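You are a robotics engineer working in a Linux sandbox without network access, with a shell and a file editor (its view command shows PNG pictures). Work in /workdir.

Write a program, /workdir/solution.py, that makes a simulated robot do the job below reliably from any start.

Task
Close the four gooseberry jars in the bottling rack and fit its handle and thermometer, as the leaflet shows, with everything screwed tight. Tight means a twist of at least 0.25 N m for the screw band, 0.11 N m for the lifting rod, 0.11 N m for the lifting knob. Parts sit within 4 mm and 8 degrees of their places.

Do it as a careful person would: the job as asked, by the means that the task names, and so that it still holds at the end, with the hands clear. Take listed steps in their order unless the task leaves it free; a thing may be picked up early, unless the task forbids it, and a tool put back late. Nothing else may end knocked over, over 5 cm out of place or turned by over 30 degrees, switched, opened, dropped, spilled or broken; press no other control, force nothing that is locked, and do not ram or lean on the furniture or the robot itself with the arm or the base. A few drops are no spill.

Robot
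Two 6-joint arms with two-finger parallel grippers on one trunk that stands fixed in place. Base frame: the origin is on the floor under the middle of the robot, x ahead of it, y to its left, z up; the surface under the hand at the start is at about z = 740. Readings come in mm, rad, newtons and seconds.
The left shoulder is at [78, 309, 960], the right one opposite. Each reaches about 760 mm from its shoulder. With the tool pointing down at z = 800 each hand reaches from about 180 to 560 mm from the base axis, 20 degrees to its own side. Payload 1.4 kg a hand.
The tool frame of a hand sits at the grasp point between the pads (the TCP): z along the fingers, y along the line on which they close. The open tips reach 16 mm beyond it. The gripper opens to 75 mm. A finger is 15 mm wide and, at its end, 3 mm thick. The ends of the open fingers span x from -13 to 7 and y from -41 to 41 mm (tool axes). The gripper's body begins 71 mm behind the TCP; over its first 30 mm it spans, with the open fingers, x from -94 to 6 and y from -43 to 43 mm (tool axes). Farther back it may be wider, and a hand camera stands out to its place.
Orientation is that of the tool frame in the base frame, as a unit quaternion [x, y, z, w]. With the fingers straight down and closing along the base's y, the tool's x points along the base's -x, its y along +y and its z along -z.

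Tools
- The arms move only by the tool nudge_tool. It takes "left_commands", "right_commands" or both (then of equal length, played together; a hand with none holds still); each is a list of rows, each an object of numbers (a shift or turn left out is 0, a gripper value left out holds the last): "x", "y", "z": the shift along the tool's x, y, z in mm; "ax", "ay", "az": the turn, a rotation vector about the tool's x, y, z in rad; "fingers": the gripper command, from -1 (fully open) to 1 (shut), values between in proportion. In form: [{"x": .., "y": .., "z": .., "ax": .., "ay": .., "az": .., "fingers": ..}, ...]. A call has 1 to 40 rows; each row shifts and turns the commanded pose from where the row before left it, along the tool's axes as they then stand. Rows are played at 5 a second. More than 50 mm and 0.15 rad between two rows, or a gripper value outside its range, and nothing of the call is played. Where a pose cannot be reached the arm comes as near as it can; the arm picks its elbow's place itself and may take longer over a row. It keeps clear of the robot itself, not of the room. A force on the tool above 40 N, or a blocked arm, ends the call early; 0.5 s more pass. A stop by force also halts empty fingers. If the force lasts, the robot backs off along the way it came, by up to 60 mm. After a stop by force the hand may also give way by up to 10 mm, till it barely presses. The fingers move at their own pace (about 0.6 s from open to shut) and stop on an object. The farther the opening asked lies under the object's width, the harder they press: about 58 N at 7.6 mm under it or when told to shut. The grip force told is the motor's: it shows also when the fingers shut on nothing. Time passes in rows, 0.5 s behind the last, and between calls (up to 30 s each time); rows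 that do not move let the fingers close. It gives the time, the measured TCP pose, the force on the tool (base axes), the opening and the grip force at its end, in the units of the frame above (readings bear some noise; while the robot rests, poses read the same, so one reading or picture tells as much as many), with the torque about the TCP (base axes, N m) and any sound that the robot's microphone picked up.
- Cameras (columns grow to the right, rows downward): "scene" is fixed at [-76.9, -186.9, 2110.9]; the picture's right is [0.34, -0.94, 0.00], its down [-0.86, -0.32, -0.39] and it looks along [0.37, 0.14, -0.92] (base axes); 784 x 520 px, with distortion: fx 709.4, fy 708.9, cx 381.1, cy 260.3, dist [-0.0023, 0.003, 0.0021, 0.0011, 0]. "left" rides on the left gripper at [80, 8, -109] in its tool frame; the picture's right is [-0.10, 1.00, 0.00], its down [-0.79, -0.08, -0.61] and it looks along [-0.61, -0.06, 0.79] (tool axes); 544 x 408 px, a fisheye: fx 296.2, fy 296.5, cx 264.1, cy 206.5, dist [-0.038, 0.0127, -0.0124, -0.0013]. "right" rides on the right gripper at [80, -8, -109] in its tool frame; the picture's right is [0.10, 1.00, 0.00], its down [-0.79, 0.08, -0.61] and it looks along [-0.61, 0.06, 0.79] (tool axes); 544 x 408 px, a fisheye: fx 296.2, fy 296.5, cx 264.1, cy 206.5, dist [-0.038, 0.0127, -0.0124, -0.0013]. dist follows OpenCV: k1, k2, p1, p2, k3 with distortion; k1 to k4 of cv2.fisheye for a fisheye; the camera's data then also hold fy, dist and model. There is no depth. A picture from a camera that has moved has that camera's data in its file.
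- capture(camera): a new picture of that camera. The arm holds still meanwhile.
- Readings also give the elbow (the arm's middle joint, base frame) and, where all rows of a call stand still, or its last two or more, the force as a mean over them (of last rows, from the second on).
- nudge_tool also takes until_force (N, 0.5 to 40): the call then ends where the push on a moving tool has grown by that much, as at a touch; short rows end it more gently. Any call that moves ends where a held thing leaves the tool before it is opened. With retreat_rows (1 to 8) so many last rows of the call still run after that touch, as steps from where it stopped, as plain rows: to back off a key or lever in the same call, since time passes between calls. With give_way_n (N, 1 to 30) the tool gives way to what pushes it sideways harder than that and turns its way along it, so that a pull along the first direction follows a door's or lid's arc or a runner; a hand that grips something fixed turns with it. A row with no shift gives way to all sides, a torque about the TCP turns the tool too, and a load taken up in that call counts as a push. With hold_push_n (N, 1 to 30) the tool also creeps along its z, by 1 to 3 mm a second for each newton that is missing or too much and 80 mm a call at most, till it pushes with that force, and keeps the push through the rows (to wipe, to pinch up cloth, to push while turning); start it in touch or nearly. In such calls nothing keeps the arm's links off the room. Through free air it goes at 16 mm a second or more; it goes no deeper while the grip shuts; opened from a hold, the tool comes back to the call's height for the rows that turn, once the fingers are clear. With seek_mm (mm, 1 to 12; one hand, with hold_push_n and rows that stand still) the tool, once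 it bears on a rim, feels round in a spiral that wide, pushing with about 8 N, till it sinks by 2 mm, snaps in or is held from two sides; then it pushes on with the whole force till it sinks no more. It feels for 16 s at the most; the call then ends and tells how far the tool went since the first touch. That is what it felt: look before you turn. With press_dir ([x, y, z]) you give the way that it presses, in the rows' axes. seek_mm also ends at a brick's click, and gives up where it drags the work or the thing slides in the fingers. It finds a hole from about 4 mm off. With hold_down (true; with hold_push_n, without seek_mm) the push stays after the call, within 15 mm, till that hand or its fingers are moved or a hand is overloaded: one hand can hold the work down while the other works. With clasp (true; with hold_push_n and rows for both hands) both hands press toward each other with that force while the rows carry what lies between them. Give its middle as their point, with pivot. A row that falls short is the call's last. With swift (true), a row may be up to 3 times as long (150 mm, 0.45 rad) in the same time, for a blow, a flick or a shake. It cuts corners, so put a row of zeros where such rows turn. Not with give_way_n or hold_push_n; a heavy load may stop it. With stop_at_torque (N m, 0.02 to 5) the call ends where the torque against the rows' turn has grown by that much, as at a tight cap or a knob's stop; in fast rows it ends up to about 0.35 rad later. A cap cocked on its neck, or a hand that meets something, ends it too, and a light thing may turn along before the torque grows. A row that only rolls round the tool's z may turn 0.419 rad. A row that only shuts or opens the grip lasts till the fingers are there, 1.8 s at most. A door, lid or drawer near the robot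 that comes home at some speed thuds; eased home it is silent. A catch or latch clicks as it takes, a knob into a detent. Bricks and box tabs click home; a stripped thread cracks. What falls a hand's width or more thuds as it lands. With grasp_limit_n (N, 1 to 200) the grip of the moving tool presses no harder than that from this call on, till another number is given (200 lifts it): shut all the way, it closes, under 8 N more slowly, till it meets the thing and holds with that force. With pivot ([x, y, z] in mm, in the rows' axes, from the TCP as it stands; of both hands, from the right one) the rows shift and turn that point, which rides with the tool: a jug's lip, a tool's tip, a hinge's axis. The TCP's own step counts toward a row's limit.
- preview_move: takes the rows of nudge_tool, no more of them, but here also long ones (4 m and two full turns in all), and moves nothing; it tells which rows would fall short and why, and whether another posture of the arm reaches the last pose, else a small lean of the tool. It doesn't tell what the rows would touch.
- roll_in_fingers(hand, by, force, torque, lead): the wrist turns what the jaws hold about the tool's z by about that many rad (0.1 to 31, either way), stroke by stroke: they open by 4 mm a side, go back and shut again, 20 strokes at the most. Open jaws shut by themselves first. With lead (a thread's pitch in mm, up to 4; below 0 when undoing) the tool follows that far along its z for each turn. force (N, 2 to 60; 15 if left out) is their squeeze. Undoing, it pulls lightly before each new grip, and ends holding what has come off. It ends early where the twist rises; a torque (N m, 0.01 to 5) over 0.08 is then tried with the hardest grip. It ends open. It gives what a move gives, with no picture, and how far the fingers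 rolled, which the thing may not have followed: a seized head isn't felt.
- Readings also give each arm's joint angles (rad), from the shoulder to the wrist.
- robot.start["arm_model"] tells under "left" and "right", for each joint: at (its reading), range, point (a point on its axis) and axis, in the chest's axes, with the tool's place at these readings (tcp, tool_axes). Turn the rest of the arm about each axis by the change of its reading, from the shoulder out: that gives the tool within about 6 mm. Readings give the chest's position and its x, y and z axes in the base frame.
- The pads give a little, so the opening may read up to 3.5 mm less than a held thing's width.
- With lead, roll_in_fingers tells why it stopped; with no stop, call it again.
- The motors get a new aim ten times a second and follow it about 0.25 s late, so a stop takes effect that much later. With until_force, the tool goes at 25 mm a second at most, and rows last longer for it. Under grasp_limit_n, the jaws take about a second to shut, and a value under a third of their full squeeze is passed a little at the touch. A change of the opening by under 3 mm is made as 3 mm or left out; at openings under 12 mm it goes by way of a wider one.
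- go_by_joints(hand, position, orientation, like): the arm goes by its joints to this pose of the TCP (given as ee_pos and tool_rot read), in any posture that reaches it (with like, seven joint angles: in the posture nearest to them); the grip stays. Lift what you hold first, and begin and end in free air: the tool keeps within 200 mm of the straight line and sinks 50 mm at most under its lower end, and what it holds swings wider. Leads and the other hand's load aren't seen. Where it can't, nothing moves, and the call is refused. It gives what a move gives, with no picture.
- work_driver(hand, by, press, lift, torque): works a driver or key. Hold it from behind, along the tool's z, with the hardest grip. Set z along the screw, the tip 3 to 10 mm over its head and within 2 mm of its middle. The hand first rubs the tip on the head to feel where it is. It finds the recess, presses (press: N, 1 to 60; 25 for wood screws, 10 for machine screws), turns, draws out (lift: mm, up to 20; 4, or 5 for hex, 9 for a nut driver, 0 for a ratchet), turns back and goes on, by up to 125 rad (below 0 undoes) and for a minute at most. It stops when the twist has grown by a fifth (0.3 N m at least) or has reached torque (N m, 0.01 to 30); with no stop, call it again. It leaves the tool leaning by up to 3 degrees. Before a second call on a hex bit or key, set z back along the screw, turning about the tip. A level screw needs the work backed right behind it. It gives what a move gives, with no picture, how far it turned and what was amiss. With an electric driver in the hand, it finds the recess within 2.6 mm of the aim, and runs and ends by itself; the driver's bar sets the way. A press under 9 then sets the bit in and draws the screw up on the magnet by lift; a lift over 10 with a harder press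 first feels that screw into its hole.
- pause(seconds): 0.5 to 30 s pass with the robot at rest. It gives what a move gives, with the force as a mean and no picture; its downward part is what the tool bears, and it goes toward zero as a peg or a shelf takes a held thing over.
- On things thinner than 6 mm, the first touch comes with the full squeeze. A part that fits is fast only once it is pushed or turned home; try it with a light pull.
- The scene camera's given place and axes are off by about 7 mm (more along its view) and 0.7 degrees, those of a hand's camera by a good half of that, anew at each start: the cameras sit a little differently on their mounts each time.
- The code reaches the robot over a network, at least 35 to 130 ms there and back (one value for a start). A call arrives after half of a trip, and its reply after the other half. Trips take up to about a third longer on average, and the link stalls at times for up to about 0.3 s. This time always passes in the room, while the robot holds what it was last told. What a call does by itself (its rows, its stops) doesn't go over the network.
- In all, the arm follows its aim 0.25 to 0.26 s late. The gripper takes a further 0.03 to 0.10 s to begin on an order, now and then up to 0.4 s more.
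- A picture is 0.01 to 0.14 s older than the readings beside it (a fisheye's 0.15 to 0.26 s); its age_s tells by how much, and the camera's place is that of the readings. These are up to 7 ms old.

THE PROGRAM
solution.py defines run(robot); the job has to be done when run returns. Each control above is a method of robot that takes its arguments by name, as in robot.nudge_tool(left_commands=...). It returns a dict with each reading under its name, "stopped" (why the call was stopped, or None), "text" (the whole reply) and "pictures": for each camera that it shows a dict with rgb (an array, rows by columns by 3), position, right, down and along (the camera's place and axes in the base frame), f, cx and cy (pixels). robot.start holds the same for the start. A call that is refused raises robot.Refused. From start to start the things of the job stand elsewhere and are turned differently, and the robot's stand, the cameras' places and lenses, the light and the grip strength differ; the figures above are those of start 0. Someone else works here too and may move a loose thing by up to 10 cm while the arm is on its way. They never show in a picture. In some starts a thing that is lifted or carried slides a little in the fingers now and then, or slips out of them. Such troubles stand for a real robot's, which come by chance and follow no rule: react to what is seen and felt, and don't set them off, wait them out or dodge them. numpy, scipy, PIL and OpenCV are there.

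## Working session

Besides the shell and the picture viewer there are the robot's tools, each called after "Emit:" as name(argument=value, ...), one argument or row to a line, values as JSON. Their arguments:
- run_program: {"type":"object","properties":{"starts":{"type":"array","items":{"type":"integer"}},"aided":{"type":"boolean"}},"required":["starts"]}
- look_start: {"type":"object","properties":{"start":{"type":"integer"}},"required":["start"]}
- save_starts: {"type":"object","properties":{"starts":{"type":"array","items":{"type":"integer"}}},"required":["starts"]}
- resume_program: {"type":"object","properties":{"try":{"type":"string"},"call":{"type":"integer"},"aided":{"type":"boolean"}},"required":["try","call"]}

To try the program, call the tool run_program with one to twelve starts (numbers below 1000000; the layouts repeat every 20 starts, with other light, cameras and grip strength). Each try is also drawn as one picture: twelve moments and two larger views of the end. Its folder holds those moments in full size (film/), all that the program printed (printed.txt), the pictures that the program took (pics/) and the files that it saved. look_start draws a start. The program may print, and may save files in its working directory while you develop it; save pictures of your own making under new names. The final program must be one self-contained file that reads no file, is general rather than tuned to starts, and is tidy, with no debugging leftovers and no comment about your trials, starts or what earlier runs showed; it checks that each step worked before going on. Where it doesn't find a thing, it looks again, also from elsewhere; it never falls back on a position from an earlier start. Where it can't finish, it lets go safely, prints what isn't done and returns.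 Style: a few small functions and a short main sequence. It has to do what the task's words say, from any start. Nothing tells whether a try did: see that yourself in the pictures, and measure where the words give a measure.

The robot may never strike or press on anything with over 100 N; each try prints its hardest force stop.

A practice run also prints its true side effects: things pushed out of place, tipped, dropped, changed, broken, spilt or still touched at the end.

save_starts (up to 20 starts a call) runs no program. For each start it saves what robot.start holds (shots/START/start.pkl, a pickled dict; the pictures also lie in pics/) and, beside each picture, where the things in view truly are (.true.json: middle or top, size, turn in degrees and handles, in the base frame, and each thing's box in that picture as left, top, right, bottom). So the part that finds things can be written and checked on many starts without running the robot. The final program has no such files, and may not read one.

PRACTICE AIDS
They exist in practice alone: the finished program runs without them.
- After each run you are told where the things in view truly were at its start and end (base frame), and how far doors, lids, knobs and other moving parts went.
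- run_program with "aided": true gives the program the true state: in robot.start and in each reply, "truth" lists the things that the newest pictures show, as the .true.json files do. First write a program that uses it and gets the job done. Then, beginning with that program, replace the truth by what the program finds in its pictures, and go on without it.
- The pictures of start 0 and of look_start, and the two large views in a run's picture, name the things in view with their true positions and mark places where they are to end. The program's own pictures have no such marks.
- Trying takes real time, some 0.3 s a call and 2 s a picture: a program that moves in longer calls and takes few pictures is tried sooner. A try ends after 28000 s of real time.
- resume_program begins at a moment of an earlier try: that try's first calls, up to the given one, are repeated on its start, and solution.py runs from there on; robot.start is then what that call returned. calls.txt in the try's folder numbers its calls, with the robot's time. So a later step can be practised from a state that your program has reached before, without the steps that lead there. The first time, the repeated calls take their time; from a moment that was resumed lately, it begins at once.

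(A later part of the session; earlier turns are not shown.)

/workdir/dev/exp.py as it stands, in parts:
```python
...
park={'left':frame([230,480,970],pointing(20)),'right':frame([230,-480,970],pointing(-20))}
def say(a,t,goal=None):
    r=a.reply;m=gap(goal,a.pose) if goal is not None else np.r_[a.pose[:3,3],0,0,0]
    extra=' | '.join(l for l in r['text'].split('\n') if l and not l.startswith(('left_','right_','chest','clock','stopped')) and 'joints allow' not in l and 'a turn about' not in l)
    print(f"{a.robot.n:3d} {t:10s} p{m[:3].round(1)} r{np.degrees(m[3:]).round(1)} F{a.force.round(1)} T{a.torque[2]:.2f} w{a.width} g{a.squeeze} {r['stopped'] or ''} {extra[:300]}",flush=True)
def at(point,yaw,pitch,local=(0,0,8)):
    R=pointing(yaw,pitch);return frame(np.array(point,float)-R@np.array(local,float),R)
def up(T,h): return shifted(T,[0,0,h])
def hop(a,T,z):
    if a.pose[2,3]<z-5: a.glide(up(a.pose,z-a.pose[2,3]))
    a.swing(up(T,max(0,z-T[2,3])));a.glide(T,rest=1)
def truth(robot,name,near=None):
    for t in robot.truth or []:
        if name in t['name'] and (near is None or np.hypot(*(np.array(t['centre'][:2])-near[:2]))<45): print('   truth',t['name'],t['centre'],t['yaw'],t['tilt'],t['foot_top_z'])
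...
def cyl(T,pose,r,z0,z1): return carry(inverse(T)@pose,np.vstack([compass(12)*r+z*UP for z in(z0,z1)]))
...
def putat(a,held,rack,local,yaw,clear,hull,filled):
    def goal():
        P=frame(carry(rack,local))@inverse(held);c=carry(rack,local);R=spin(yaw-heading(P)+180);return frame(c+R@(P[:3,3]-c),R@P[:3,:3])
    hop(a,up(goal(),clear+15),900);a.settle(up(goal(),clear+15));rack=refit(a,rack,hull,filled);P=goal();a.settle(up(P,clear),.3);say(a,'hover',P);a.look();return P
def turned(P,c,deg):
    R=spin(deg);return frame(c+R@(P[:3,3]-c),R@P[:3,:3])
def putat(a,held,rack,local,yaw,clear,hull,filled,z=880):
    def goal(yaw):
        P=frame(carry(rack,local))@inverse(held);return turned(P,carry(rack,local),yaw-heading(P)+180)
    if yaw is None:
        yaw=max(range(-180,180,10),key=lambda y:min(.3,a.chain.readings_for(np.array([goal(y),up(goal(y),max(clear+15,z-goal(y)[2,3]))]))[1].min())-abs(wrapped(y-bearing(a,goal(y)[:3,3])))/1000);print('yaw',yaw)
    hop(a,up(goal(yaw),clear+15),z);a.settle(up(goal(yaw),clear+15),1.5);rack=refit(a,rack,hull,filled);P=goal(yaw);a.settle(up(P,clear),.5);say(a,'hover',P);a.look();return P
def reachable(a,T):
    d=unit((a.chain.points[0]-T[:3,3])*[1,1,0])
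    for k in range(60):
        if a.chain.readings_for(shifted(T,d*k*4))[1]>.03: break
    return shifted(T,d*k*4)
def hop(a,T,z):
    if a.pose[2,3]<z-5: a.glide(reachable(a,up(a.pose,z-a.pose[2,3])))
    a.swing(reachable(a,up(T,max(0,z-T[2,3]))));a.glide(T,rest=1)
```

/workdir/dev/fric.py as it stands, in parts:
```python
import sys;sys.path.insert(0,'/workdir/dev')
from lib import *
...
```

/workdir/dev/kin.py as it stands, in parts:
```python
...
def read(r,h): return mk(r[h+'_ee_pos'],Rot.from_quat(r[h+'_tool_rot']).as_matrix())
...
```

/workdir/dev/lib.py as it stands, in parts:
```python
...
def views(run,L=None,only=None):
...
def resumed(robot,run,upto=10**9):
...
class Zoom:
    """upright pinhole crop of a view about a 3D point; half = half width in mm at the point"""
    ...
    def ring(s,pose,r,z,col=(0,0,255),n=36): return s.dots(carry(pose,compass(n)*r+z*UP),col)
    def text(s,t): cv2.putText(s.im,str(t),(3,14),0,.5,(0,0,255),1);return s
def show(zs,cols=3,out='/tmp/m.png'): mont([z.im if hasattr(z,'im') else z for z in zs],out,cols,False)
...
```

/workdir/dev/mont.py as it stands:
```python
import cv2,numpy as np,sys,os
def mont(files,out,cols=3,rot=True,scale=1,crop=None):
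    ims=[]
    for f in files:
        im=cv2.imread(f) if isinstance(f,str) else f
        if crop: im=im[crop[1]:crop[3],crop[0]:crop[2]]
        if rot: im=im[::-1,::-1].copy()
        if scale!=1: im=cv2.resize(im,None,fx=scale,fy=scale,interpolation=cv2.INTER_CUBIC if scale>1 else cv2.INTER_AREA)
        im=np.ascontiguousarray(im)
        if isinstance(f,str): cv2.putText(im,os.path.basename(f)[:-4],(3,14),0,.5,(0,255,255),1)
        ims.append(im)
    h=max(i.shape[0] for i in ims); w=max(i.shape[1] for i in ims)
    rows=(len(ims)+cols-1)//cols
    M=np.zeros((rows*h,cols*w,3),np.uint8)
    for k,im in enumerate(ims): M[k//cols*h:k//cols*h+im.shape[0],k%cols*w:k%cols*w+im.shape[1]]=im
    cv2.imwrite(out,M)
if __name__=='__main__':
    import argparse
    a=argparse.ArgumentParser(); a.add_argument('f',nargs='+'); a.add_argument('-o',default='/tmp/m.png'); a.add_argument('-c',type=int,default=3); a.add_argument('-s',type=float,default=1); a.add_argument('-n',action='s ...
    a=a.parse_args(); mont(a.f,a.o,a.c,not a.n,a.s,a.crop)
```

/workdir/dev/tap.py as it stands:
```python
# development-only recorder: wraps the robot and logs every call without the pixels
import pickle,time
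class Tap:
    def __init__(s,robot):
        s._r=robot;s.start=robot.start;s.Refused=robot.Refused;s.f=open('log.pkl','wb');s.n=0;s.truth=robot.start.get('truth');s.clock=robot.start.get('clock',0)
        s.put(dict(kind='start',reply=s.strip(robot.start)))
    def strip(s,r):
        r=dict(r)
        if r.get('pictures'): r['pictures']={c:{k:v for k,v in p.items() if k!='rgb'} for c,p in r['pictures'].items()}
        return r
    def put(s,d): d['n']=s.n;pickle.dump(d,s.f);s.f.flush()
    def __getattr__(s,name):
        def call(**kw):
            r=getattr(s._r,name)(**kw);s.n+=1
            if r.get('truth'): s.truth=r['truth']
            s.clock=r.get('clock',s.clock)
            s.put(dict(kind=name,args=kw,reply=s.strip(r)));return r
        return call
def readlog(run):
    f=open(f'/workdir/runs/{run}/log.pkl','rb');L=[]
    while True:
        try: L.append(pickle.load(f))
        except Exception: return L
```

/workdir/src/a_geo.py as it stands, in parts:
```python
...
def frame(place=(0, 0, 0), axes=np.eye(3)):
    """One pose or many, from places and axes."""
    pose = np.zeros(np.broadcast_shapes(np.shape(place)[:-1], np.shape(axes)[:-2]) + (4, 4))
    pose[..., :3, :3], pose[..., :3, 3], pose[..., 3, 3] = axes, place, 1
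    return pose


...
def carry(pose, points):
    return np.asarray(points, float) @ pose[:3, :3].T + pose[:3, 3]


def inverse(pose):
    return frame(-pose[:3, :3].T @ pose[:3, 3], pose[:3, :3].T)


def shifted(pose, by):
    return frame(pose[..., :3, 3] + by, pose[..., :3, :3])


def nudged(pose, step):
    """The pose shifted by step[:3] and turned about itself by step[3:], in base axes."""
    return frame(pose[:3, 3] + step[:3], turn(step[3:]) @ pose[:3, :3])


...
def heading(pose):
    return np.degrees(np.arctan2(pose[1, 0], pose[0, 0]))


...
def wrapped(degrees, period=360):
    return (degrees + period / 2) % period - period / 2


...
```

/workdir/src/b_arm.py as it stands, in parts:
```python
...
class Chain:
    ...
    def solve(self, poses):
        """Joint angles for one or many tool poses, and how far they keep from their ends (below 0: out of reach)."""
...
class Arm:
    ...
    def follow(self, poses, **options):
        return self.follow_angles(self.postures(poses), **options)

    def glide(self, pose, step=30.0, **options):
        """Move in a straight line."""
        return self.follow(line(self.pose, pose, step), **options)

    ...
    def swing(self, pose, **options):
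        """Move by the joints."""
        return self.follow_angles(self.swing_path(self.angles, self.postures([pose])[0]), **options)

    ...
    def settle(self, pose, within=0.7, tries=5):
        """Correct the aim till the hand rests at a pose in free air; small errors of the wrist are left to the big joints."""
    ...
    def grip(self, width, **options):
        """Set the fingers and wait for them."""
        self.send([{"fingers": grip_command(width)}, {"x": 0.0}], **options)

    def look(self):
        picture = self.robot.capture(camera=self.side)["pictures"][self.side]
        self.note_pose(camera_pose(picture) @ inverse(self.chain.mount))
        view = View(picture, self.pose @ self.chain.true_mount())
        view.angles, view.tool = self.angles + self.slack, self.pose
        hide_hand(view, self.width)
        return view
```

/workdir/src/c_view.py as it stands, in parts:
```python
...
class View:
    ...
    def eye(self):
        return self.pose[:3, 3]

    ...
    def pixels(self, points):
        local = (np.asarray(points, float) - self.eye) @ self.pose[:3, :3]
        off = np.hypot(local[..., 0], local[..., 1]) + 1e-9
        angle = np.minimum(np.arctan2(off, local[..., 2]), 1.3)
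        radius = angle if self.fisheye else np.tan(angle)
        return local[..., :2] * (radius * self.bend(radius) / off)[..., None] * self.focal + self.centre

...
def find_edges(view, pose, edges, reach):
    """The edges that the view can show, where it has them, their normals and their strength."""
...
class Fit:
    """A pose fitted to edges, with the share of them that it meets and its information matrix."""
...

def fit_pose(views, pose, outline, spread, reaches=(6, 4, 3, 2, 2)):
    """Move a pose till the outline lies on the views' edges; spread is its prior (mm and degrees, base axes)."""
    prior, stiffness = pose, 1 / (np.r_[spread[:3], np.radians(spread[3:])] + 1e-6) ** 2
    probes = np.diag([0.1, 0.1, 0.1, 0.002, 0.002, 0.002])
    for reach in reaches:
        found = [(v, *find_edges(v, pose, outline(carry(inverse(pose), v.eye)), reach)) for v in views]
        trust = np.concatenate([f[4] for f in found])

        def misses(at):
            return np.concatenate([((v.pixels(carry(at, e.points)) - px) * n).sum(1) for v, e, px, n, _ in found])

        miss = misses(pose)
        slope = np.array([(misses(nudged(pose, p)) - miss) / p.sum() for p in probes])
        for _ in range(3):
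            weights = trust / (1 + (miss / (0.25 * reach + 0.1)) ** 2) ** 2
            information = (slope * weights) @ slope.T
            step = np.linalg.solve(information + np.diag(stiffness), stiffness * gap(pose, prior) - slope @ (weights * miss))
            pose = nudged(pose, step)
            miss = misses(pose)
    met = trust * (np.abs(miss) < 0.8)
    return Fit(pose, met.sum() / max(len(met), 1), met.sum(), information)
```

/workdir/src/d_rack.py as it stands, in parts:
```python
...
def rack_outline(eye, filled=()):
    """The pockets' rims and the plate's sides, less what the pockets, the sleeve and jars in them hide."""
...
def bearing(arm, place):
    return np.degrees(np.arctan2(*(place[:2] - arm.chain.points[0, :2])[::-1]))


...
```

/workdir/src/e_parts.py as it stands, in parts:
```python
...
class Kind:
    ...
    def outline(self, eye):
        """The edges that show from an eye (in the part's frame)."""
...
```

View /tmp/m.png

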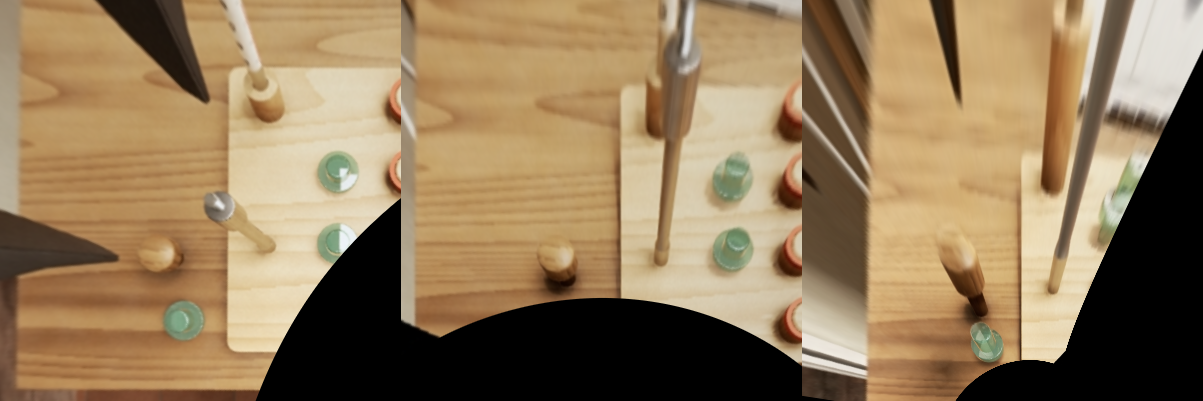

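```bash
cd /workdir; python - <<'E'
s=open('src/c_view.py').read()
a=s.index('def fit_pose(')
s=s[:a]+'''def fit_pose(views, pose, outline, spread, reaches=(6, 4, 3, 2, 2), pivot=(0, 0, 0)):
    """Move a pose till the outline lies on the views' edges; spread is its prior about the pivot (mm and degrees, base axes)."""
    prior = pose = pose @ frame(pivot)
    stiffness = 1 / (np.r_[spread[:3], np.radians(spread[3:])] + 1e-6) ** 2
    probes = np.diag([0.1, 0.1, 0.1, 0.002, 0.002, 0.002])
    back = inverse(frame(pivot))
    for reach in reaches:
        found = [(v, *find_edges(v, pose @ back, outline(carry(inverse(pose @ back), v.eye)), reach)) for v in views]
        trust = np.concatenate([f[4] for f in found])

        def misses(at):
            return np.concatenate([((v.pixels(carry(at @ back, e.points)) - px) * n).sum(1) for v, e, px, n, _ in found])

        miss = misses(pose)
        slope = np.array([(misses(nudged(pose, p)) - miss) / p.sum() for p in probes])
        for _ in range(3):
            weights = trust / (1 + (miss / (0.25 * reach + 0.1)) ** 2) ** 2
            information = (slope * weights) @ slope.T
            step = np.linalg.solve(information + np.diag(stiffness), stiffness * gap(pose, prior) - slope @ (weights * miss))
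            pose = nudged(pose, step)
            miss = misses(pose)
    met = trust * (np.abs(miss) < 0.8)
    return Fit(pose @ back, met.sum() / max(len(met), 1), met.sum(), information)
'''
open('src/c_view.py','w').write(s)
E
cat >> dev/exp.py <<'E'
def pick(a,kind,T,hz,yaw,pitch,local,opening,force,heights=(70,25),lift=40):
    a.grip(opening,grasp_limit_n=200);T=locate(a,kind,T,at(carry(T,hz*UP),yaw,pitch,local),heights);G=at(carry(T,hz*UP),yaw,pitch,local)
    for h in(heights[-1]-5,10,4): a.settle(up(G,h),.5,2)
    a.settle(G,.8,2);say(a,'settled',G);a.look()
    a.grip(0,grasp_limit_n=force);say(a,'grip',G);a.look();held=inverse(a.pose)@T;held[1,3]-=carry(held,hz*UP)[1]
    a.glide(up(a.pose,lift),step=8,rest=2);say(a,'lift',G);v=a.look()
    f=fit_pose([v],a.pose@held,kind.outline,[1,1,1,3,3,.1],pivot=hz*UP);h2=inverse(a.pose)@f.pose;print('held',held[:3,3],h2[:3,3],np.degrees(gap(held,h2)[3:]),f.share)
    return h2
def locate(a,kind,T,G,heights=(70,25),spread=(5,5,5,1,1,1)):
    V=[]
    for i,h in enumerate(heights):
        P=up(G,h)
        if i==0: P=reachable(a,shifted(P,P[:3,0]*[1,1,0]*30));hop(a,P,960)
        else: a.glide(P,rest=1)
        V.append(a.look())
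    f=fit_pose(V,T,kind.outline,spread,(10,6,4,3,2,2));print('located',kind.name,f.pose[:3,3],round(f.share,2));return f.pose
def screw(a,held,hz,width,force,limit,span=(45,-45),strokes=8):
    P=a.pose;c=carry(P@held,hz*UP);y0=wrapped(heading(P)+180);b=bearing(a,c)
    def G(yaw,z): return up(turned(P,c,yaw-y0),z)
    yaw=y0;tot=0
    for stroke in range(strokes):
        z=a.pose[2,3]-P[2,3];out=[];ok=True
        while yaw>b+span[1]+10 and ok:
            ok=a.follow([G(yaw-k,z-3) for k in(5,10,15,20,25,30)],stop_at_torque=limit);tot+=yaw-wrapped(heading(a.pose)+180);yaw-=30
            out.append(f'{(carry(a.pose@held,hz*UP)-c).round(1)} F{a.force[2]} T{a.torque[2]}')
        print(stroke,round(tot),' | '.join(out),a.reply['stopped'] or '',[l for l in a.reply['text'].split('\n') if 'sound' in l]);a.look()
        if not ok: break
        z=a.pose[2,3]-P[2,3];yaw=wrapped(heading(a.pose)+180);a.follow([G(yaw,z)],width=width+12,rest=1,grasp_limit_n=200)
        a.follow([G(y,z) for y in np.linspace(yaw,b+span[0],13)[1:]]);yaw=b+span[0];a.settle(G(yaw,z),1,2);a.grip(0,grasp_limit_n=force)
E
cat > solution.py <<'E'
import sys;sys.path.insert(0,'/workdir/dev')
from exp import *
def run(robot):
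    robot,A,log=resumed(robot,'006_start18');L=A['left'];R=A['right'];robot.tag='thermo'
    rack=[d for d in log if d['kind']=='rack'][0]['pose']
    R.grip(66);R.glide(reachable(R,up(R.pose,80)));R.swing(park['right'])
    held=pick(L,THERMOMETER,frame([560,285,748]),133,-5,35,(0,0,6),45,20,lift=45)
    P=putat(L,held,rack,SLEEVE+50*UP,-35,8,cyl(np.eye(4),held,9,0,143),(2,),960)
    for h in(4,0,-4,-10,-20,-30,-38,-42,-46): L.settle(up(P,h),.3,1) if h>-5 else L.follow([up(P,h)]);say(L,f'h{h}',P)
    L.look();L.grip(45,grasp_limit_n=200);L.glide(reachable(L,up(L.pose,50)));L.look();truth(robot,'therm');robot.tag='rod'
    held=pick(L,ROD,frame([410,285,748]),98,-5,20,(0,0,6),45,25)
    P=putat(L,held,rack,31*UP,-25,8,cyl(np.eye(4),held,11,0,121),(2,),950)
    robot.put(dict(kind='note',P=P,held=held))
    for h in(4,1,-2,-5,-8): L.settle(up(P,h),.3,1) if h>0 else L.follow([up(P,h)]);say(L,f'h{h}',P)
    L.look()
E
```

```text
(no output)
```

Emit:
resume_program(
  try="026_start18",
  call=353,
  aided=true,
)

```text
start 18: the program ran to its end; ended at 572 s after 86 calls; force stops 0; side effects: br rod is still touched; picture: runs/027_start18/film.png
truly, at the start (base frame, mm): bottling rack middle [467.0, -28.0, 765.0], turned -88.0 degrees; gooseberry jar middle [308.0, -170.0, 781.0], turned 126.0 degrees; rubber ring middle [335.0, 135.0, 764.0], turned -90.0 degrees; glass lid middle [329.0, 376.0, 751.0], turned 54.0 degrees; gooseberry jar middle [449.0, -213.0, 786.0], turned 1.0 degrees; rubber ring middle [410.0, 135.0, 764.0], turned -90.0 degrees; glass lid middle [410.0, 210.0, 761.0], turned -90.0 degrees; gooseberry jar middle [621.0, -414.0, 776.0], turned 101.0 degrees; rubber ring middle [485.0, 135.0, 764.0], turned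 -90.0 degrees; glass lid middle [485.0, 210.0, 761.0], turned -90.0 degrees; gooseberry jar middle [627.0, -257.0, 782.0], turned 138.0 degrees; rubber ring middle [560.0, 135.0, 764.0], turned -90.0 degrees; glass lid middle [604.0, 34.0, 751.0], turned -110.0 degrees; bottling thermometer middle [560.0, 285.0, 821.0], turned -90.0 degrees; screw band middle [299.0, -315.0, 760.0], turned -4.0 degrees; screw band middle [410.0, -342.0, 760.0], turned -89.0 degrees
truly, at the end (base frame, mm): bottling rack middle [467.0, -28.0, 765.0], turned -89.0 degrees; gooseberry jar middle [308.0, -170.0, 781.0], turned 126.0 degrees; rubber ring middle [334.0, 135.0, 764.0], turned -90.0 degrees; glass lid middle [329.0, 376.0, 751.0], turned 54.0 degrees; gooseberry jar middle [421.0, -75.0, 784.0], turned -34.0 degrees; rubber ring middle [420.0, -76.0, 820.0], turned -48.0 degrees; glass lid middle [420.0, -76.0, 824.0], turned -143.0 degrees; gooseberry jar middle [621.0, -414.0, 776.0], turned 101.0 degrees; rubber ring middle [485.0, 135.0, 764.0], turned -90.0 degrees; glass lid middle [485.0, 210.0, 761.0], turned -90.0 degrees; gooseberry jar middle [627.0, -257.0, 782.0], turned 138.0 degrees; rubber ring middle [560.0, 135.0, 764.0], turned -90.0 degrees; glass lid middle [604.0, 34.0, 751.0], turned -110.0 degrees; bottling thermometer middle [544.0, -27.0, 819.0], turned -120.0 degrees; screw band middle [299.0, -315.0, 760.0], turned -4.0 degrees; screw band middle [421.0, -75.0, 817.0], turned 53.0 degrees
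ys ['stopped', 'text', 'clock', 'chest position', 'chest axes', 'taken', 'truth', 'pictures', 'arm_model']
located thermometer [563.71 285.73 742.14] 0.47
 17 settled    p[-0.1  0.6  0.1] r[0.  0.1 0.3] F[ 0.5 -0.1 -0.1] T0.05 w45.2 g0.0  
 19 grip       p[-0.4  1.  -2.3] r[0.2 0.4 0.2] F[ 0.3 -0.6 -0.7] T-0.01 w16.0 g16.7  
 21 lift       p[-3.5  2.4 37. ] r[0.1 1.4 0.2] F[ 0.3  0.2 -1.5] T0.01 w16.0 g15.7  
held [ 75.01  -1.86 113.72] [ 76.96  -0.23 111.52] [-0.41  1.27  0.27] 0.592058372994264
rack [2.33 0.93 0.24] [ 0.03 -0.01 -0.81] 1.0 19.0
 33 hover      p[0.5 0.  8.6] r[-0.2 -0.1  0.2] F[-0.3 -0.1  0.6] T-0.01 w16.0 g16.3  
 35 h4         p[-0.1  0.5  3.1] r[-0.   0.1  0.2] F[ 1.1 -0.6  0.7] T0.02 w16.0 g16.7  
 36 h0         p[0.5 0.1 1.9] r[-0.1 -0.1  0.2] F[ 0.7 -0.1  0.9] T0.01 w16.0 g16.4  
 37 h-4        p[-0.7  0.9 -8.1] r[0.1 0.3 0.3] F[ 1.2 -0.6 -0.4] T0.00 w16.0 g16.5  
 38 h-10       p[  0.    0.4 -13.4] r[0.  0.2 0.2] F[ 1.8 -0.5  0.3] T0.02 w16.0 g15.9  
 39 h-20       p[  0.4   0.9 -21.5] r[0.1 0.1 0.1] F[ 5.1 -4.2  0.6] T0.06 w16.0 g16.6  
 40 h-30       p[  0.3   0.8 -31.3] r[-0.1 -0.1  0.1] F[ 5.7 -4.2  0.8] T0.05 w16.0 g16.4  
 41 h-38       p[  0.1   0.9 -38.9] r[-0.  -0.1  0. ] F[ 1.9 -1.1  0.3] T-0.01 w16.0 g16.4  
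 42 h-42       p[ -0.1   1.  -42.3] r[-0.  -0.1 -0. ] F[ 0.4 -0.3  0.2] T-0.01 w16.0 g17.0  
 43 h-46       p[ -0.7   0.4 -46.4] r[ 0.  -0.2  0.1] F[ 1.7 -0.6  0. ] T-0.01 w16.0 g16.3  
   truth bottling thermometer [544.0, -27.0, 819.0] -120.0 0 [748.0, 891.0]
located rod [411.09 286.98 744.35] 0.77
 62 settled    p[-0.3  0.6 -0. ] r[ 0.  -0.1  0.3] F[ 0.5 -0.8 -0.6] T0.02 w44.9 g0.0  
 64 grip       p[0.8 1.  1.2] r[ 0.  -0.4  0.4] F[ 0.  -0.5 -0.3] T0.01 w19.4 g21.3  
 66 lift       p[-2.   1.4 37.5] r[0.  0.4 0.4] F[-0.1 -0.4 -2.3] T0.02 w19.4 g21.8  
held [36.3   0.32 98.7 ] [34.75 -1.04 98.94] [ 0.44 -0.44 -0.16] 0.6731243520975113
rack [ 2.23  1.5  -0.09] [ 0.08  0.12 -1.49] 0.9625 77.0
 79 hover      p[ 1.4 -0.2 12.4] r[-0.3 -0.3  0.2] F[-1.2  1.4 -1. ] T-0.02 w19.4 g22.0  
 81 h4         p[-0.5  0.7  0.9] r[0.  0.1 0.1] F[ 1.  -0.3 -0.7] T-0.02 w19.4 g21.7  
 82 h1         p[ 1.4 -0.8  4.5] r[-0.3 -0.2  0.1] F[-0.6  1.8 -0.7] T0.00 w19.4 g21.5  
 83 h-2        p[ 0.9 -0.4  0.8] r[-0.1 -0.1 -0.2] F[-4.7  4.  -2.6] T0.03 w19.4 g21.4  
 84 h-5        p[ 0.8 -0.4 -1.1] r[-0.2 -0.1 -0.1] F[ 0.4 -0.4 -0.9] T0.02 w19.4 g21.5  
 85 h-8        p[ 0.6 -0.2 -4.9] r[-0.1 -0.1 -0.1] F[ 2.3 -1.3 -0.8] T0.00 w19.4 g21.9
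```

```bash
cd /workdir; tail -1 runs/027_start18/calls.txt; cat > solution.py <<'E'
import sys;sys.path.insert(0,'/workdir/dev')
from exp import *
def run(robot):
    robot,A,log=resumed(robot,'006_start18');L=A['left'];R=A['right'];robot.tag='rod'
    d=[d for d in readlog('027_start18') if d['kind']=='note'][0];held=d['held'];P=d['P']
    for h in(-8,-11,-14,-17):
        L.follow([up(P,h)]);say(L,f'h{h}',P)
        if L.force[2]>2.5: break
    screw(L,held,98,20,30,.15,(45,-35),12)
E
cat > /tmp/t.py <<'E'
import sys;sys.path.insert(0,"/workdir/dev")
from lib import *
V=views('027_start18');show([v.raw[::-1,::-1,::-1].copy() for v in V if v.n in(18,22,34,44,80,86)],3);print([v.n for v in V])
E
python /tmp/t.py
```

```text
439 572.2 s capture
[8, 10, 18, 20, 22, 28, 34, 44, 47, 52, 54, 63, 65, 67, 74, 80, 86]
```

View /tmp/m.png

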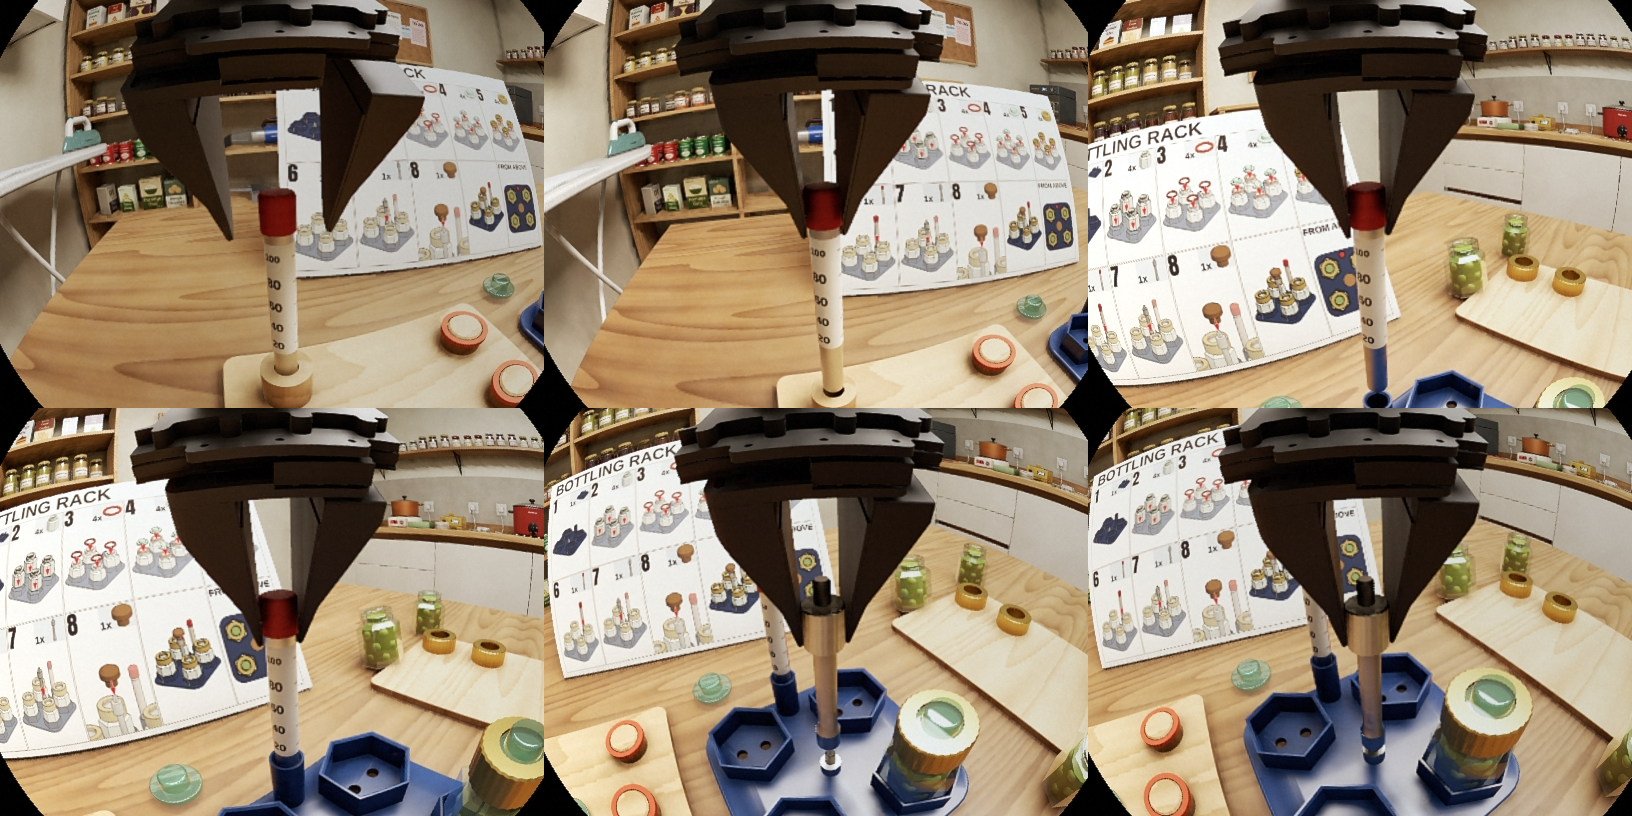

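Emit:
resume_program(
  try="027_start18",
  call=439,
  aided=true,
)

```text
start 18: the program ran to its end; ended at 741 s after 106 calls; force stops 0; side effects: br rod is still touched; picture: runs/028_start18/film.png
truly, at the start (base frame, mm): bottling rack middle [467.0, -28.0, 765.0], turned -88.0 degrees; gooseberry jar middle [308.0, -170.0, 781.0], turned 126.0 degrees; rubber ring middle [335.0, 135.0, 764.0], turned -90.0 degrees; glass lid middle [329.0, 376.0, 751.0], turned 54.0 degrees; gooseberry jar middle [449.0, -213.0, 786.0], turned 1.0 degrees; rubber ring middle [410.0, 135.0, 764.0], turned -90.0 degrees; glass lid middle [410.0, 210.0, 761.0], turned -90.0 degrees; gooseberry jar middle [621.0, -414.0, 776.0], turned 101.0 degrees; rubber ring middle [485.0, 135.0, 764.0], turned -90.0 degrees; glass lid middle [485.0, 210.0, 761.0], turned -90.0 degrees; gooseberry jar middle [627.0, -257.0, 782.0], turned 138.0 degrees; rubber ring middle [560.0, 135.0, 764.0], turned -90.0 degrees; glass lid middle [604.0, 34.0, 751.0], turned -110.0 degrees; bottling thermometer middle [560.0, 285.0, 821.0], turned -90.0 degrees; screw band middle [299.0, -315.0, 760.0], turned -4.0 degrees; screw band middle [410.0, -342.0, 760.0], turned -89.0 degrees
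truly, at the end (base frame, mm): bottling rack middle [467.0, -28.0, 765.0], turned -89.0 degrees; gooseberry jar middle [308.0, -170.0, 781.0], turned 126.0 degrees; rubber ring middle [334.0, 135.0, 764.0], turned -90.0 degrees; glass lid middle [329.0, 376.0, 751.0], turned 54.0 degrees; gooseberry jar middle [421.0, -75.0, 784.0], turned -34.0 degrees; rubber ring middle [420.0, -76.0, 820.0], turned -48.0 degrees; glass lid middle [420.0, -76.0, 824.0], turned -143.0 degrees; gooseberry jar middle [621.0, -414.0, 776.0], turned 101.0 degrees; rubber ring middle [485.0, 135.0, 764.0], turned -90.0 degrees; glass lid middle [485.0, 210.0, 761.0], turned -90.0 degrees; gooseberry jar middle [627.0, -257.0, 782.0], turned 138.0 degrees; rubber ring middle [560.0, 135.0, 764.0], turned -90.0 degrees; glass lid middle [604.0, 34.0, 751.0], turned -110.0 degrees; bottling thermometer middle [544.0, -27.0, 819.0], turned -120.0 degrees; screw band middle [299.0, -315.0, 760.0], turned -4.0 degrees; screw band middle [421.0, -75.0, 817.0], turned 54.0 degrees
resume keys ['stopped', 'text', 'clock', 'chest position', 'chest axes', 'taken', 'truth', 'pictures', 'arm_model']
  2 h-8        p[ 0.6 -1.1 -6.9] r[-0.2 -0.5 -0.1] F[ 2.6 -1.8  1.6] T-0.04 w19.4 g21.6  
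  3 h-11       p[ 0.6 -0.9 -7.7] r[-0.2 -0.5 -0.1] F[ 1.  -2.6  3.5] T0.02 w19.4 g21.5  
0 59 [-0.4 -0.7  0.4] F0.5 T0.07 | [-1.6 -1.3  0.3] F1.3 T0.06  []
1 149 [-1.5  1.1 -3.7] F2.0 T0.05 | [-1.7  0.8 -4.5] F1.3 T0.03 | [-1.9  0.8 -4.2] F0.3 T0.06  []
2 238 [-0.8 -0.2 -2.1] F-0.7 T0.04 | [-1.  -0.3 -2.5] F0.2 T0.07 | [-1.2 -0.5 -2.3] F0.0 T0.03  []
3 328 [-0.9  0.3  1.8] F0.3 T0.07 | [-1.4  0.   2.1] F1.1 T0.09 | [-1.4 -0.3  1.6] F0.6 T0.06  []
4 416 [-1.7  0.6  0. ] F0.1 T0.07 | [-1.6  0.5  0.2] F-0.7 T0.05 | [-1.6  0.4  0.5] F3.0 T0.01  []
5 506 [-0.4  0.2  3.4] F-0.3 T0.02 | [-0.5 -0.4  4.1] F1.8 T0.02 | [-1.2 -0.7  3.1] F-0.4 T0.09  []
6 595 [-0.4 -0.3  3.7] F0.4 T0.08 | [-1.3 -1.4  3. ] F-0.6 T0.07 | [-1.  -0.8  3.8] F2.7 T0.08  []
7 684 [-1.2  0.6  2.4] F2.9 T0.04 | [-2.1 -1.3  2.5] F2.0 T0.07 | [-1.4  0.1  1.9] F0.1 T0.02  []
8 773 [-2.   1.1 -1.2] F1.1 T0.05 | [-2.3  0.6 -1.7] F0.0 T0.05 | [-1.5  1.2 -2. ] F0.2 T0.08  []
9 861 [-0.3  0.3 -1.7] F1.2 T0.0 | [-0.9 -0.5 -2.2] F1.5 T0.04 | [-1.6 -0.5 -2.2] F-0.1 T0.08  []
10 950 [-1.5  0.4 -7. ] F2.1 T0.0 | [-1.6  0.8 -7.2] F0.9 T0.06 | [-1.4  0.2 -7.3] F-0.3 T0.05  []
11 1039 [ 0.   0.5 -9.4] F2.3 T0.08 | [ -0.9  -0.7 -10.4] F0.5 T0.08 | [ -2.2  -1.7 -10.7] F0.4 T0.02  []
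```

```bash
cd /workdir; cat > /tmp/t.py <<'E'
import sys;sys.path.insert(0,"/workdir/dev")
from lib import *
V=views('028_start18');rack=[d for d in readlog('006_start18') if d['kind']=='rack'][0]['pose'];Z=[]
for v in V:
    r=fit_pose([v],rack,lambda e:rack_outline(e,(2,)),[4,4,4,.3,.3,2]).pose
    f=fit_pose([v],r@frame([0,0,22]),ROD.outline,[.5,.5,6,1,1,.1],(8,6,4,3,2,2));print(v.n,(inverse(r)@f.pose)[:3,3],f.share,carry(inverse(r),v.tool[:3,3]))
    Z.append(Zoom(v,carry(r,[0,0,22]),22,250).text(v.n))
show(Z,6)
E
python /tmp/t.py
```

```text
6 [-0.04 -0.13 22.38] 0.5611306565903849 [  0.44   1.28 129.05]
15 [-0.04 -0.2  22.19] 0.5230842071064448 [  0.38   3.39 124.86]
24 [ 0.12 -0.22 23.74] 0.6965004085492688 [  0.76   1.81 126.91]
33 [ 0.06 -0.23 23.19] 0.7415119935908625 [  0.3    2.44 130.52]
42 [ 0.07 -0.09 23.09] 0.692442031668835 [  0.29   3.26 129.02]
51 [ 0.04 -0.15 22.78] 0.7103778961158934 [  0.55   2.   132.24]
60 [-0.06 -0.24 22.29] 0.6975452468151183 [  0.36   1.74 132.04]
69 [-0.06 -0.24 22.08] 0.7577926160827759 [  0.5    2.58 131.13]
78 [ 0.18 -0.1  21.69] 0.6469655564008665 [  0.53   4.21 127.35]
85 [ 0.07 -0.17 21.71] 0.6914323328002807 [  0.49   1.97 126.99]
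94 [ 0.05 -0.07 21.26] 0.666227817038695 [  0.42   2.93 121.88]
102 [ 0.06  0.11 22.78] 0.69804530022508 [  0.58   1.71 118.88]
```

View /tmp/m.png

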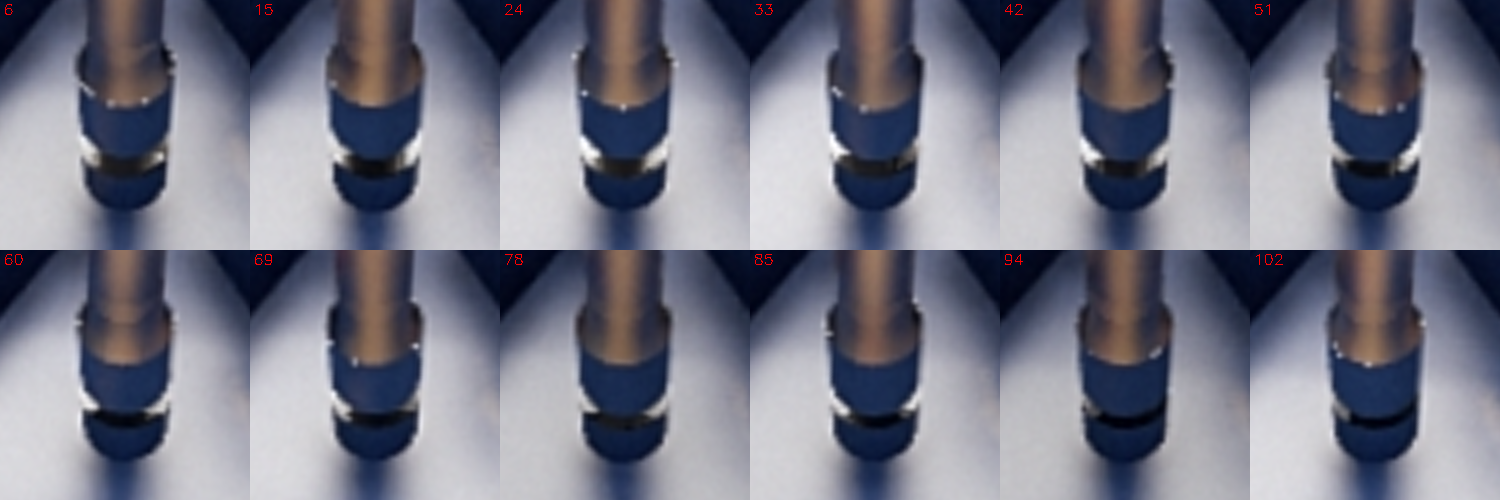

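```bash
cd /workdir; tail -1 runs/028_start18/calls.txt; cat >> dev/exp.py <<'E'
def screw(a,P,c,width,force,limit,span=(45,-45),strokes=8,look=False):
    """P: nominal grip pose (fixed height), c: point on axis"""
    y0=wrapped(heading(P)+180);b=bearing(a,c)
    def G(yaw,z): return up(turned(P,c,yaw-y0),z)
    tot=0
    for stroke in range(strokes):
        yaw=wrapped(heading(a.pose)+180);z=a.pose[2,3]-P[2,3];ok=True;t0=a.robot.clock
        if yaw>b+span[1]+10:
            ok=a.follow([G(y,z-3) for y in np.arange(yaw-6,b+span[1],-6)],stop_at_torque=limit);tot+=yaw-wrapped(heading(a.pose)+180)
            print(stroke,round(tot),f'z{z:.1f} F{a.force} T{a.torque[2]} t{a.robot.clock-t0:.1f}',a.reply['stopped'] or '',[l for l in a.reply['text'].split('\n') if 'sound' in l])
        if look: a.look()
        if not ok: break
        z=a.pose[2,3]-P[2,3];yaw=wrapped(heading(a.pose)+180);a.follow([G(yaw,z)],width=width+12,rest=1,grasp_limit_n=200)
        a.follow([G(y,0) for y in np.linspace(yaw,b+span[0],13)[1:]]);a.settle(G(b+span[0],0),1.5,2);a.grip(0,grasp_limit_n=force)
    return G
def curve(a,G,steps,z=-2):
    y0=wrapped(heading(a.pose)+180);z+=a.pose[2,3]-G(0,0)[2,3];out=[]
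    for k in steps:
        a.follow([G(y0-k,z)]);out.append(f"{k}:{wrapped(y0-heading(a.pose)-180):.0f}/{a.torque[2]}"+''.join(l for l in a.reply['text'].split('\n') if 'sound' in l or 'stopped' in l))
    print(' '.join(out),'g',a.squeeze)
E
cat > solution.py <<'E'
import sys;sys.path.insert(0,'/workdir/dev')
from exp import *
def run(robot):
    robot,A,log=resumed(robot,'006_start18');L=A['left'];R=A['right'];robot.tag='rod'
    d=[d for d in readlog('027_start18') if d['kind']=='note'][0];held=d['held'];P=d['P']
    G=screw(L,up(P,-13),(P@held)[:3,3],20,30,.15,(45,-35),8);L.look()
    curve(L,G,range(3,31,3));L.grip(0,grasp_limit_n=200);curve(L,G,range(3,22,3));L.look()
    curve(L,G,range(-3,-40,-3));L.look()
E
```

```text
545 741.1 s nudge_tool
```

Emit:
resume_program(
  try="028_start18",
  call=545,
)

```text
start 18: the program ran to its end; ended at 854 s after 74 calls; force stops 0; side effects: br rod is still touched; picture: runs/029_start18/film.png
truly, at the start (base frame, mm): bottling rack middle [467.0, -28.0, 765.0], turned -88.0 degrees; gooseberry jar middle [308.0, -170.0, 781.0], turned 126.0 degrees; rubber ring middle [335.0, 135.0, 764.0], turned -90.0 degrees; glass lid middle [329.0, 376.0, 751.0], turned 54.0 degrees; gooseberry jar middle [449.0, -213.0, 786.0], turned 1.0 degrees; rubber ring middle [410.0, 135.0, 764.0], turned -90.0 degrees; glass lid middle [410.0, 210.0, 761.0], turned -90.0 degrees; gooseberry jar middle [621.0, -414.0, 776.0], turned 101.0 degrees; rubber ring middle [485.0, 135.0, 764.0], turned -90.0 degrees; glass lid middle [485.0, 210.0, 761.0], turned -90.0 degrees; gooseberry jar middle [627.0, -257.0, 782.0], turned 138.0 degrees; rubber ring middle [560.0, 135.0, 764.0], turned -90.0 degrees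; glass lid middle [604.0, 34.0, 751.0], turned -110.0 degrees; bottling thermometer middle [560.0, 285.0, 821.0], turned -90.0 degrees; screw band middle [299.0, -315.0, 760.0], turned -4.0 degrees; screw band middle [410.0, -342.0, 760.0], turned -89.0 degrees
truly, at the end (base frame, mm): bottling rack middle [467.0, -28.0, 765.0], turned -89.0 degrees; gooseberry jar middle [308.0, -170.0, 781.0], turned 126.0 degrees; rubber ring middle [334.0, 135.0, 764.0], turned -90.0 degrees; glass lid middle [329.0, 376.0, 751.0], turned 54.0 degrees; gooseberry jar middle [421.0, -75.0, 784.0], turned -34.0 degrees; rubber ring middle [420.0, -76.0, 820.0], turned -48.0 degrees; glass lid middle [420.0, -76.0, 824.0], turned -143.0 degrees; gooseberry jar middle [621.0, -414.0, 776.0], turned 101.0 degrees; rubber ring middle [485.0, 135.0, 764.0], turned -90.0 degrees; glass lid middle [485.0, 210.0, 761.0], turned -90.0 degrees; gooseberry jar middle [627.0, -257.0, 782.0], turned 138.0 degrees; rubber ring middle [560.0, 135.0, 764.0], turned -90.0 degrees; glass lid middle [604.0, 34.0, 751.0], turned -110.0 degrees; bottling thermometer middle [544.0, -27.0, 819.0], turned -120.0 degrees; screw band middle [299.0, -315.0, 760.0], turned -4.0 degrees; screw band middle [421.0, -75.0, 817.0], turned 54.0 degrees
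resume keys ['stopped', 'text', 'clock', 'chest position', 'chest axes', 'pictures', 'arm_model']
0 78 z-8.5 F[-0.1  0.2  0.6] T0.04 t4.4  []
1 156 z-1.4 F[-6.3  4.7  0.7] T0.04 t3.2  []
2 233 z-0.3 F[-4.5  2.1 -0.5] T0.06 t4.0  []
3 310 z-2.4 F[-3.9  1.9 -0.5] T0.06 t3.3  []
4 388 z-1.0 F[-3.2  2.  -0.1] T0.06 t4.8  []
5 465 z-0.4 F[-2.3  1.7  0. ] T0.08 t3.2  []
6 543 z-1.3 F[ 4.5 -4.5  3.1] T0.06 t4.3  []
7 620 z0.0 F[-1.5  0.6  0.9] T-0.01 t4.8  []
3:3/0.01 6:6/0.04 9:9/0.04 12:12/0.08 15:15/0.07 18:18/0.04 21:21/0.08 24:24/0.02 27:27/0.06 30:30/0.02 g 27.3
3:3/0.06 6:6/0.06 9:9/0.05 12:12/0.03 15:15/0.1 18:18/0.05 21:21/0.04 g 57.0
-3:-3/-0.06 -6:-6/-0.05 -9:-9/-0.05 -12:-12/-0.03 -15:-15/-0.03 -18:-18/-0.06 -21:-21/-0.04 -24:-24/-0.07 -27:-26/0.03 -30:-30/-0.04 -33:-33/-0.05 -36:-35/-0.09 -39:-38/-0.06 g 57.2
```

```bash
cd /workdir; cat > /tmp/t.py <<'E'
import sys;sys.path.insert(0,"/workdir/dev")
from lib import *
V=views('027_start18')[-2:]+views('028_start18')[::5]+views('029_start18');rack=[d for d in readlog('006_start18') if d['kind']=='rack'][0]['pose'];Z=[];Y=[]
for v in V:
    r=fit_pose([v],rack,lambda e:rack_outline(e,(2,)),[4,4,4,.3,.3,2]).pose
    Z.append(Zoom(v,carry(r,[0,0,22]),18,200).ring(r,8,17,n=12).text(v.n));Y.append(Zoom(v,carry(r,[0,0,125]),25,200).ring(r,10,126,n=12))
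show(Z+Y,8)
E
python /tmp/t.py
```

```text
(no output)
```

View /tmp/m.png

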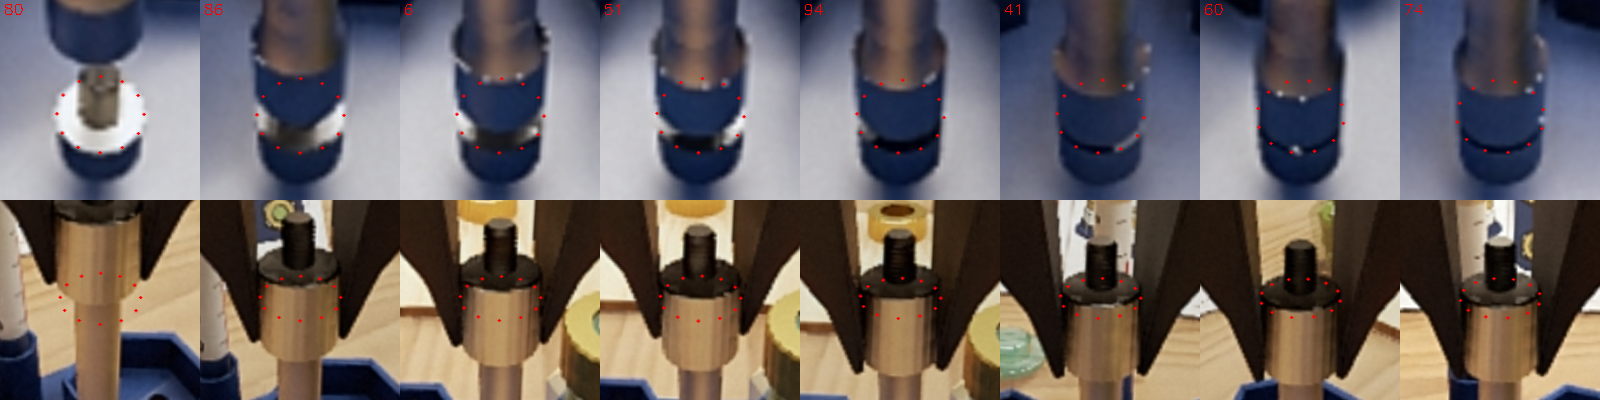

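```bash
cd /workdir; tail -1 runs/029_start18/calls.txt; cat > solution.py <<'E'
import sys;sys.path.insert(0,'/workdir/dev')
from exp import *
def run(robot):
    robot,A,log=resumed(robot,'006_start18');L=A['left'];R=A['right'];robot.tag='rod'
    d=[d for d in readlog('027_start18') if d['kind']=='note'][0];held=d['held'];P=d['P']
    G=screw(L,up(P,-13),(P@held)[:3,3],20,30,.15,(55,-55),9);L.look()
    curve(L,G,range(3,25,3));L.grip(0,grasp_limit_n=200);curve(L,G,range(3,16,3));L.look()
    curve(L,G,range(-3,-40,-3));L.look()
E
```

```text
619 854.0 s capture
```

Emit:
resume_program(
  try="029_start18",
  call=619,
)

```text
start 18: the program ran to its end; ended at 940 s after 53 calls; force stops 0; side effects: br rod is still touched; picture: runs/030_start18/film.png
truly, at the start (base frame, mm): bottling rack middle [467.0, -28.0, 765.0], turned -88.0 degrees; gooseberry jar middle [308.0, -170.0, 781.0], turned 126.0 degrees; rubber ring middle [335.0, 135.0, 764.0], turned -90.0 degrees; glass lid middle [329.0, 376.0, 751.0], turned 54.0 degrees; gooseberry jar middle [449.0, -213.0, 786.0], turned 1.0 degrees; rubber ring middle [410.0, 135.0, 764.0], turned -90.0 degrees; glass lid middle [410.0, 210.0, 761.0], turned -90.0 degrees; gooseberry jar middle [621.0, -414.0, 776.0], turned 101.0 degrees; rubber ring middle [485.0, 135.0, 764.0], turned -90.0 degrees; glass lid middle [485.0, 210.0, 761.0], turned -90.0 degrees; gooseberry jar middle [627.0, -257.0, 782.0], turned 138.0 degrees; rubber ring middle [560.0, 135.0, 764.0], turned -90.0 degrees; glass lid middle [604.0, 34.0, 751.0], turned -110.0 degrees; bottling thermometer middle [560.0, 285.0, 821.0], turned -90.0 degrees; screw band middle [299.0, -315.0, 760.0], turned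 -4.0 degrees; screw band middle [410.0, -342.0, 760.0], turned -89.0 degrees
truly, at the end (base frame, mm): bottling rack middle [467.0, -28.0, 765.0], turned -89.0 degrees; gooseberry jar middle [308.0, -170.0, 781.0], turned 126.0 degrees; rubber ring middle [334.0, 135.0, 764.0], turned -90.0 degrees; glass lid middle [329.0, 376.0, 751.0], turned 54.0 degrees; gooseberry jar middle [421.0, -75.0, 784.0], turned -34.0 degrees; rubber ring middle [420.0, -76.0, 820.0], turned -48.0 degrees; glass lid middle [420.0, -76.0, 824.0], turned -143.0 degrees; gooseberry jar middle [621.0, -414.0, 776.0], turned 101.0 degrees; rubber ring middle [485.0, 135.0, 764.0], turned -90.0 degrees; glass lid middle [485.0, 210.0, 761.0], turned -90.0 degrees; gooseberry jar middle [627.0, -257.0, 782.0], turned 138.0 degrees; rubber ring middle [560.0, 135.0, 764.0], turned -90.0 degrees; glass lid middle [604.0, 34.0, 751.0], turned -110.0 degrees; bottling thermometer middle [544.0, -27.0, 819.0], turned -120.0 degrees; screw band middle [299.0, -315.0, 760.0], turned -4.0 degrees; screw band middle [421.0, -75.0, 817.0], turned 54.0 degrees
resume keys ['stopped', 'text', 'clock', 'chest position', 'chest axes', 'taken', 'pictures', 'arm_model']
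0 83 z-4.3 F[-7.4  4.2  0.8] T0.06 t4.5  []
1 191 z0.9 F[ 4.5 -2.5  0.3] T0.04 t5.9  []
2 298 z-3.6 F[ 1.5 -2.6  2.7] T0.01 t4.2  []
3 406 z-4.0 F[-5.3  3.9  0.2] T0.07 t4.6  []
4 489 z-0.2 F[1.5 0.5 0.1] T-0.06 t4.1 stopped in row 15 (left hand): the torque grew by the amount asked; the commanded pose is now the measured one []
3:3/0.19 6:6/0.27 9:9/0.24 12:12/0.23 15:15/0.2 18:18/0.23 21:22/0.12 24:25/0.06 g 26.8
3:3/0.27 6:5/0.4 9:8/0.32 12:10/0.45 15:13/0.46 g 57.1
-3:-2/-0.09 -6:-4/-0.11 -9:-6/-0.14 -12:-9/-0.21 -15:-12/-0.27 -18:-16/-0.23 -21:-18/-0.18 -24:-22/-0.18 -27:-25/-0.13 -30:-28/-0.04 -33:-31/-0.13 -36:-34/-0.06 -39:-37/-0.09 g 57.0
```

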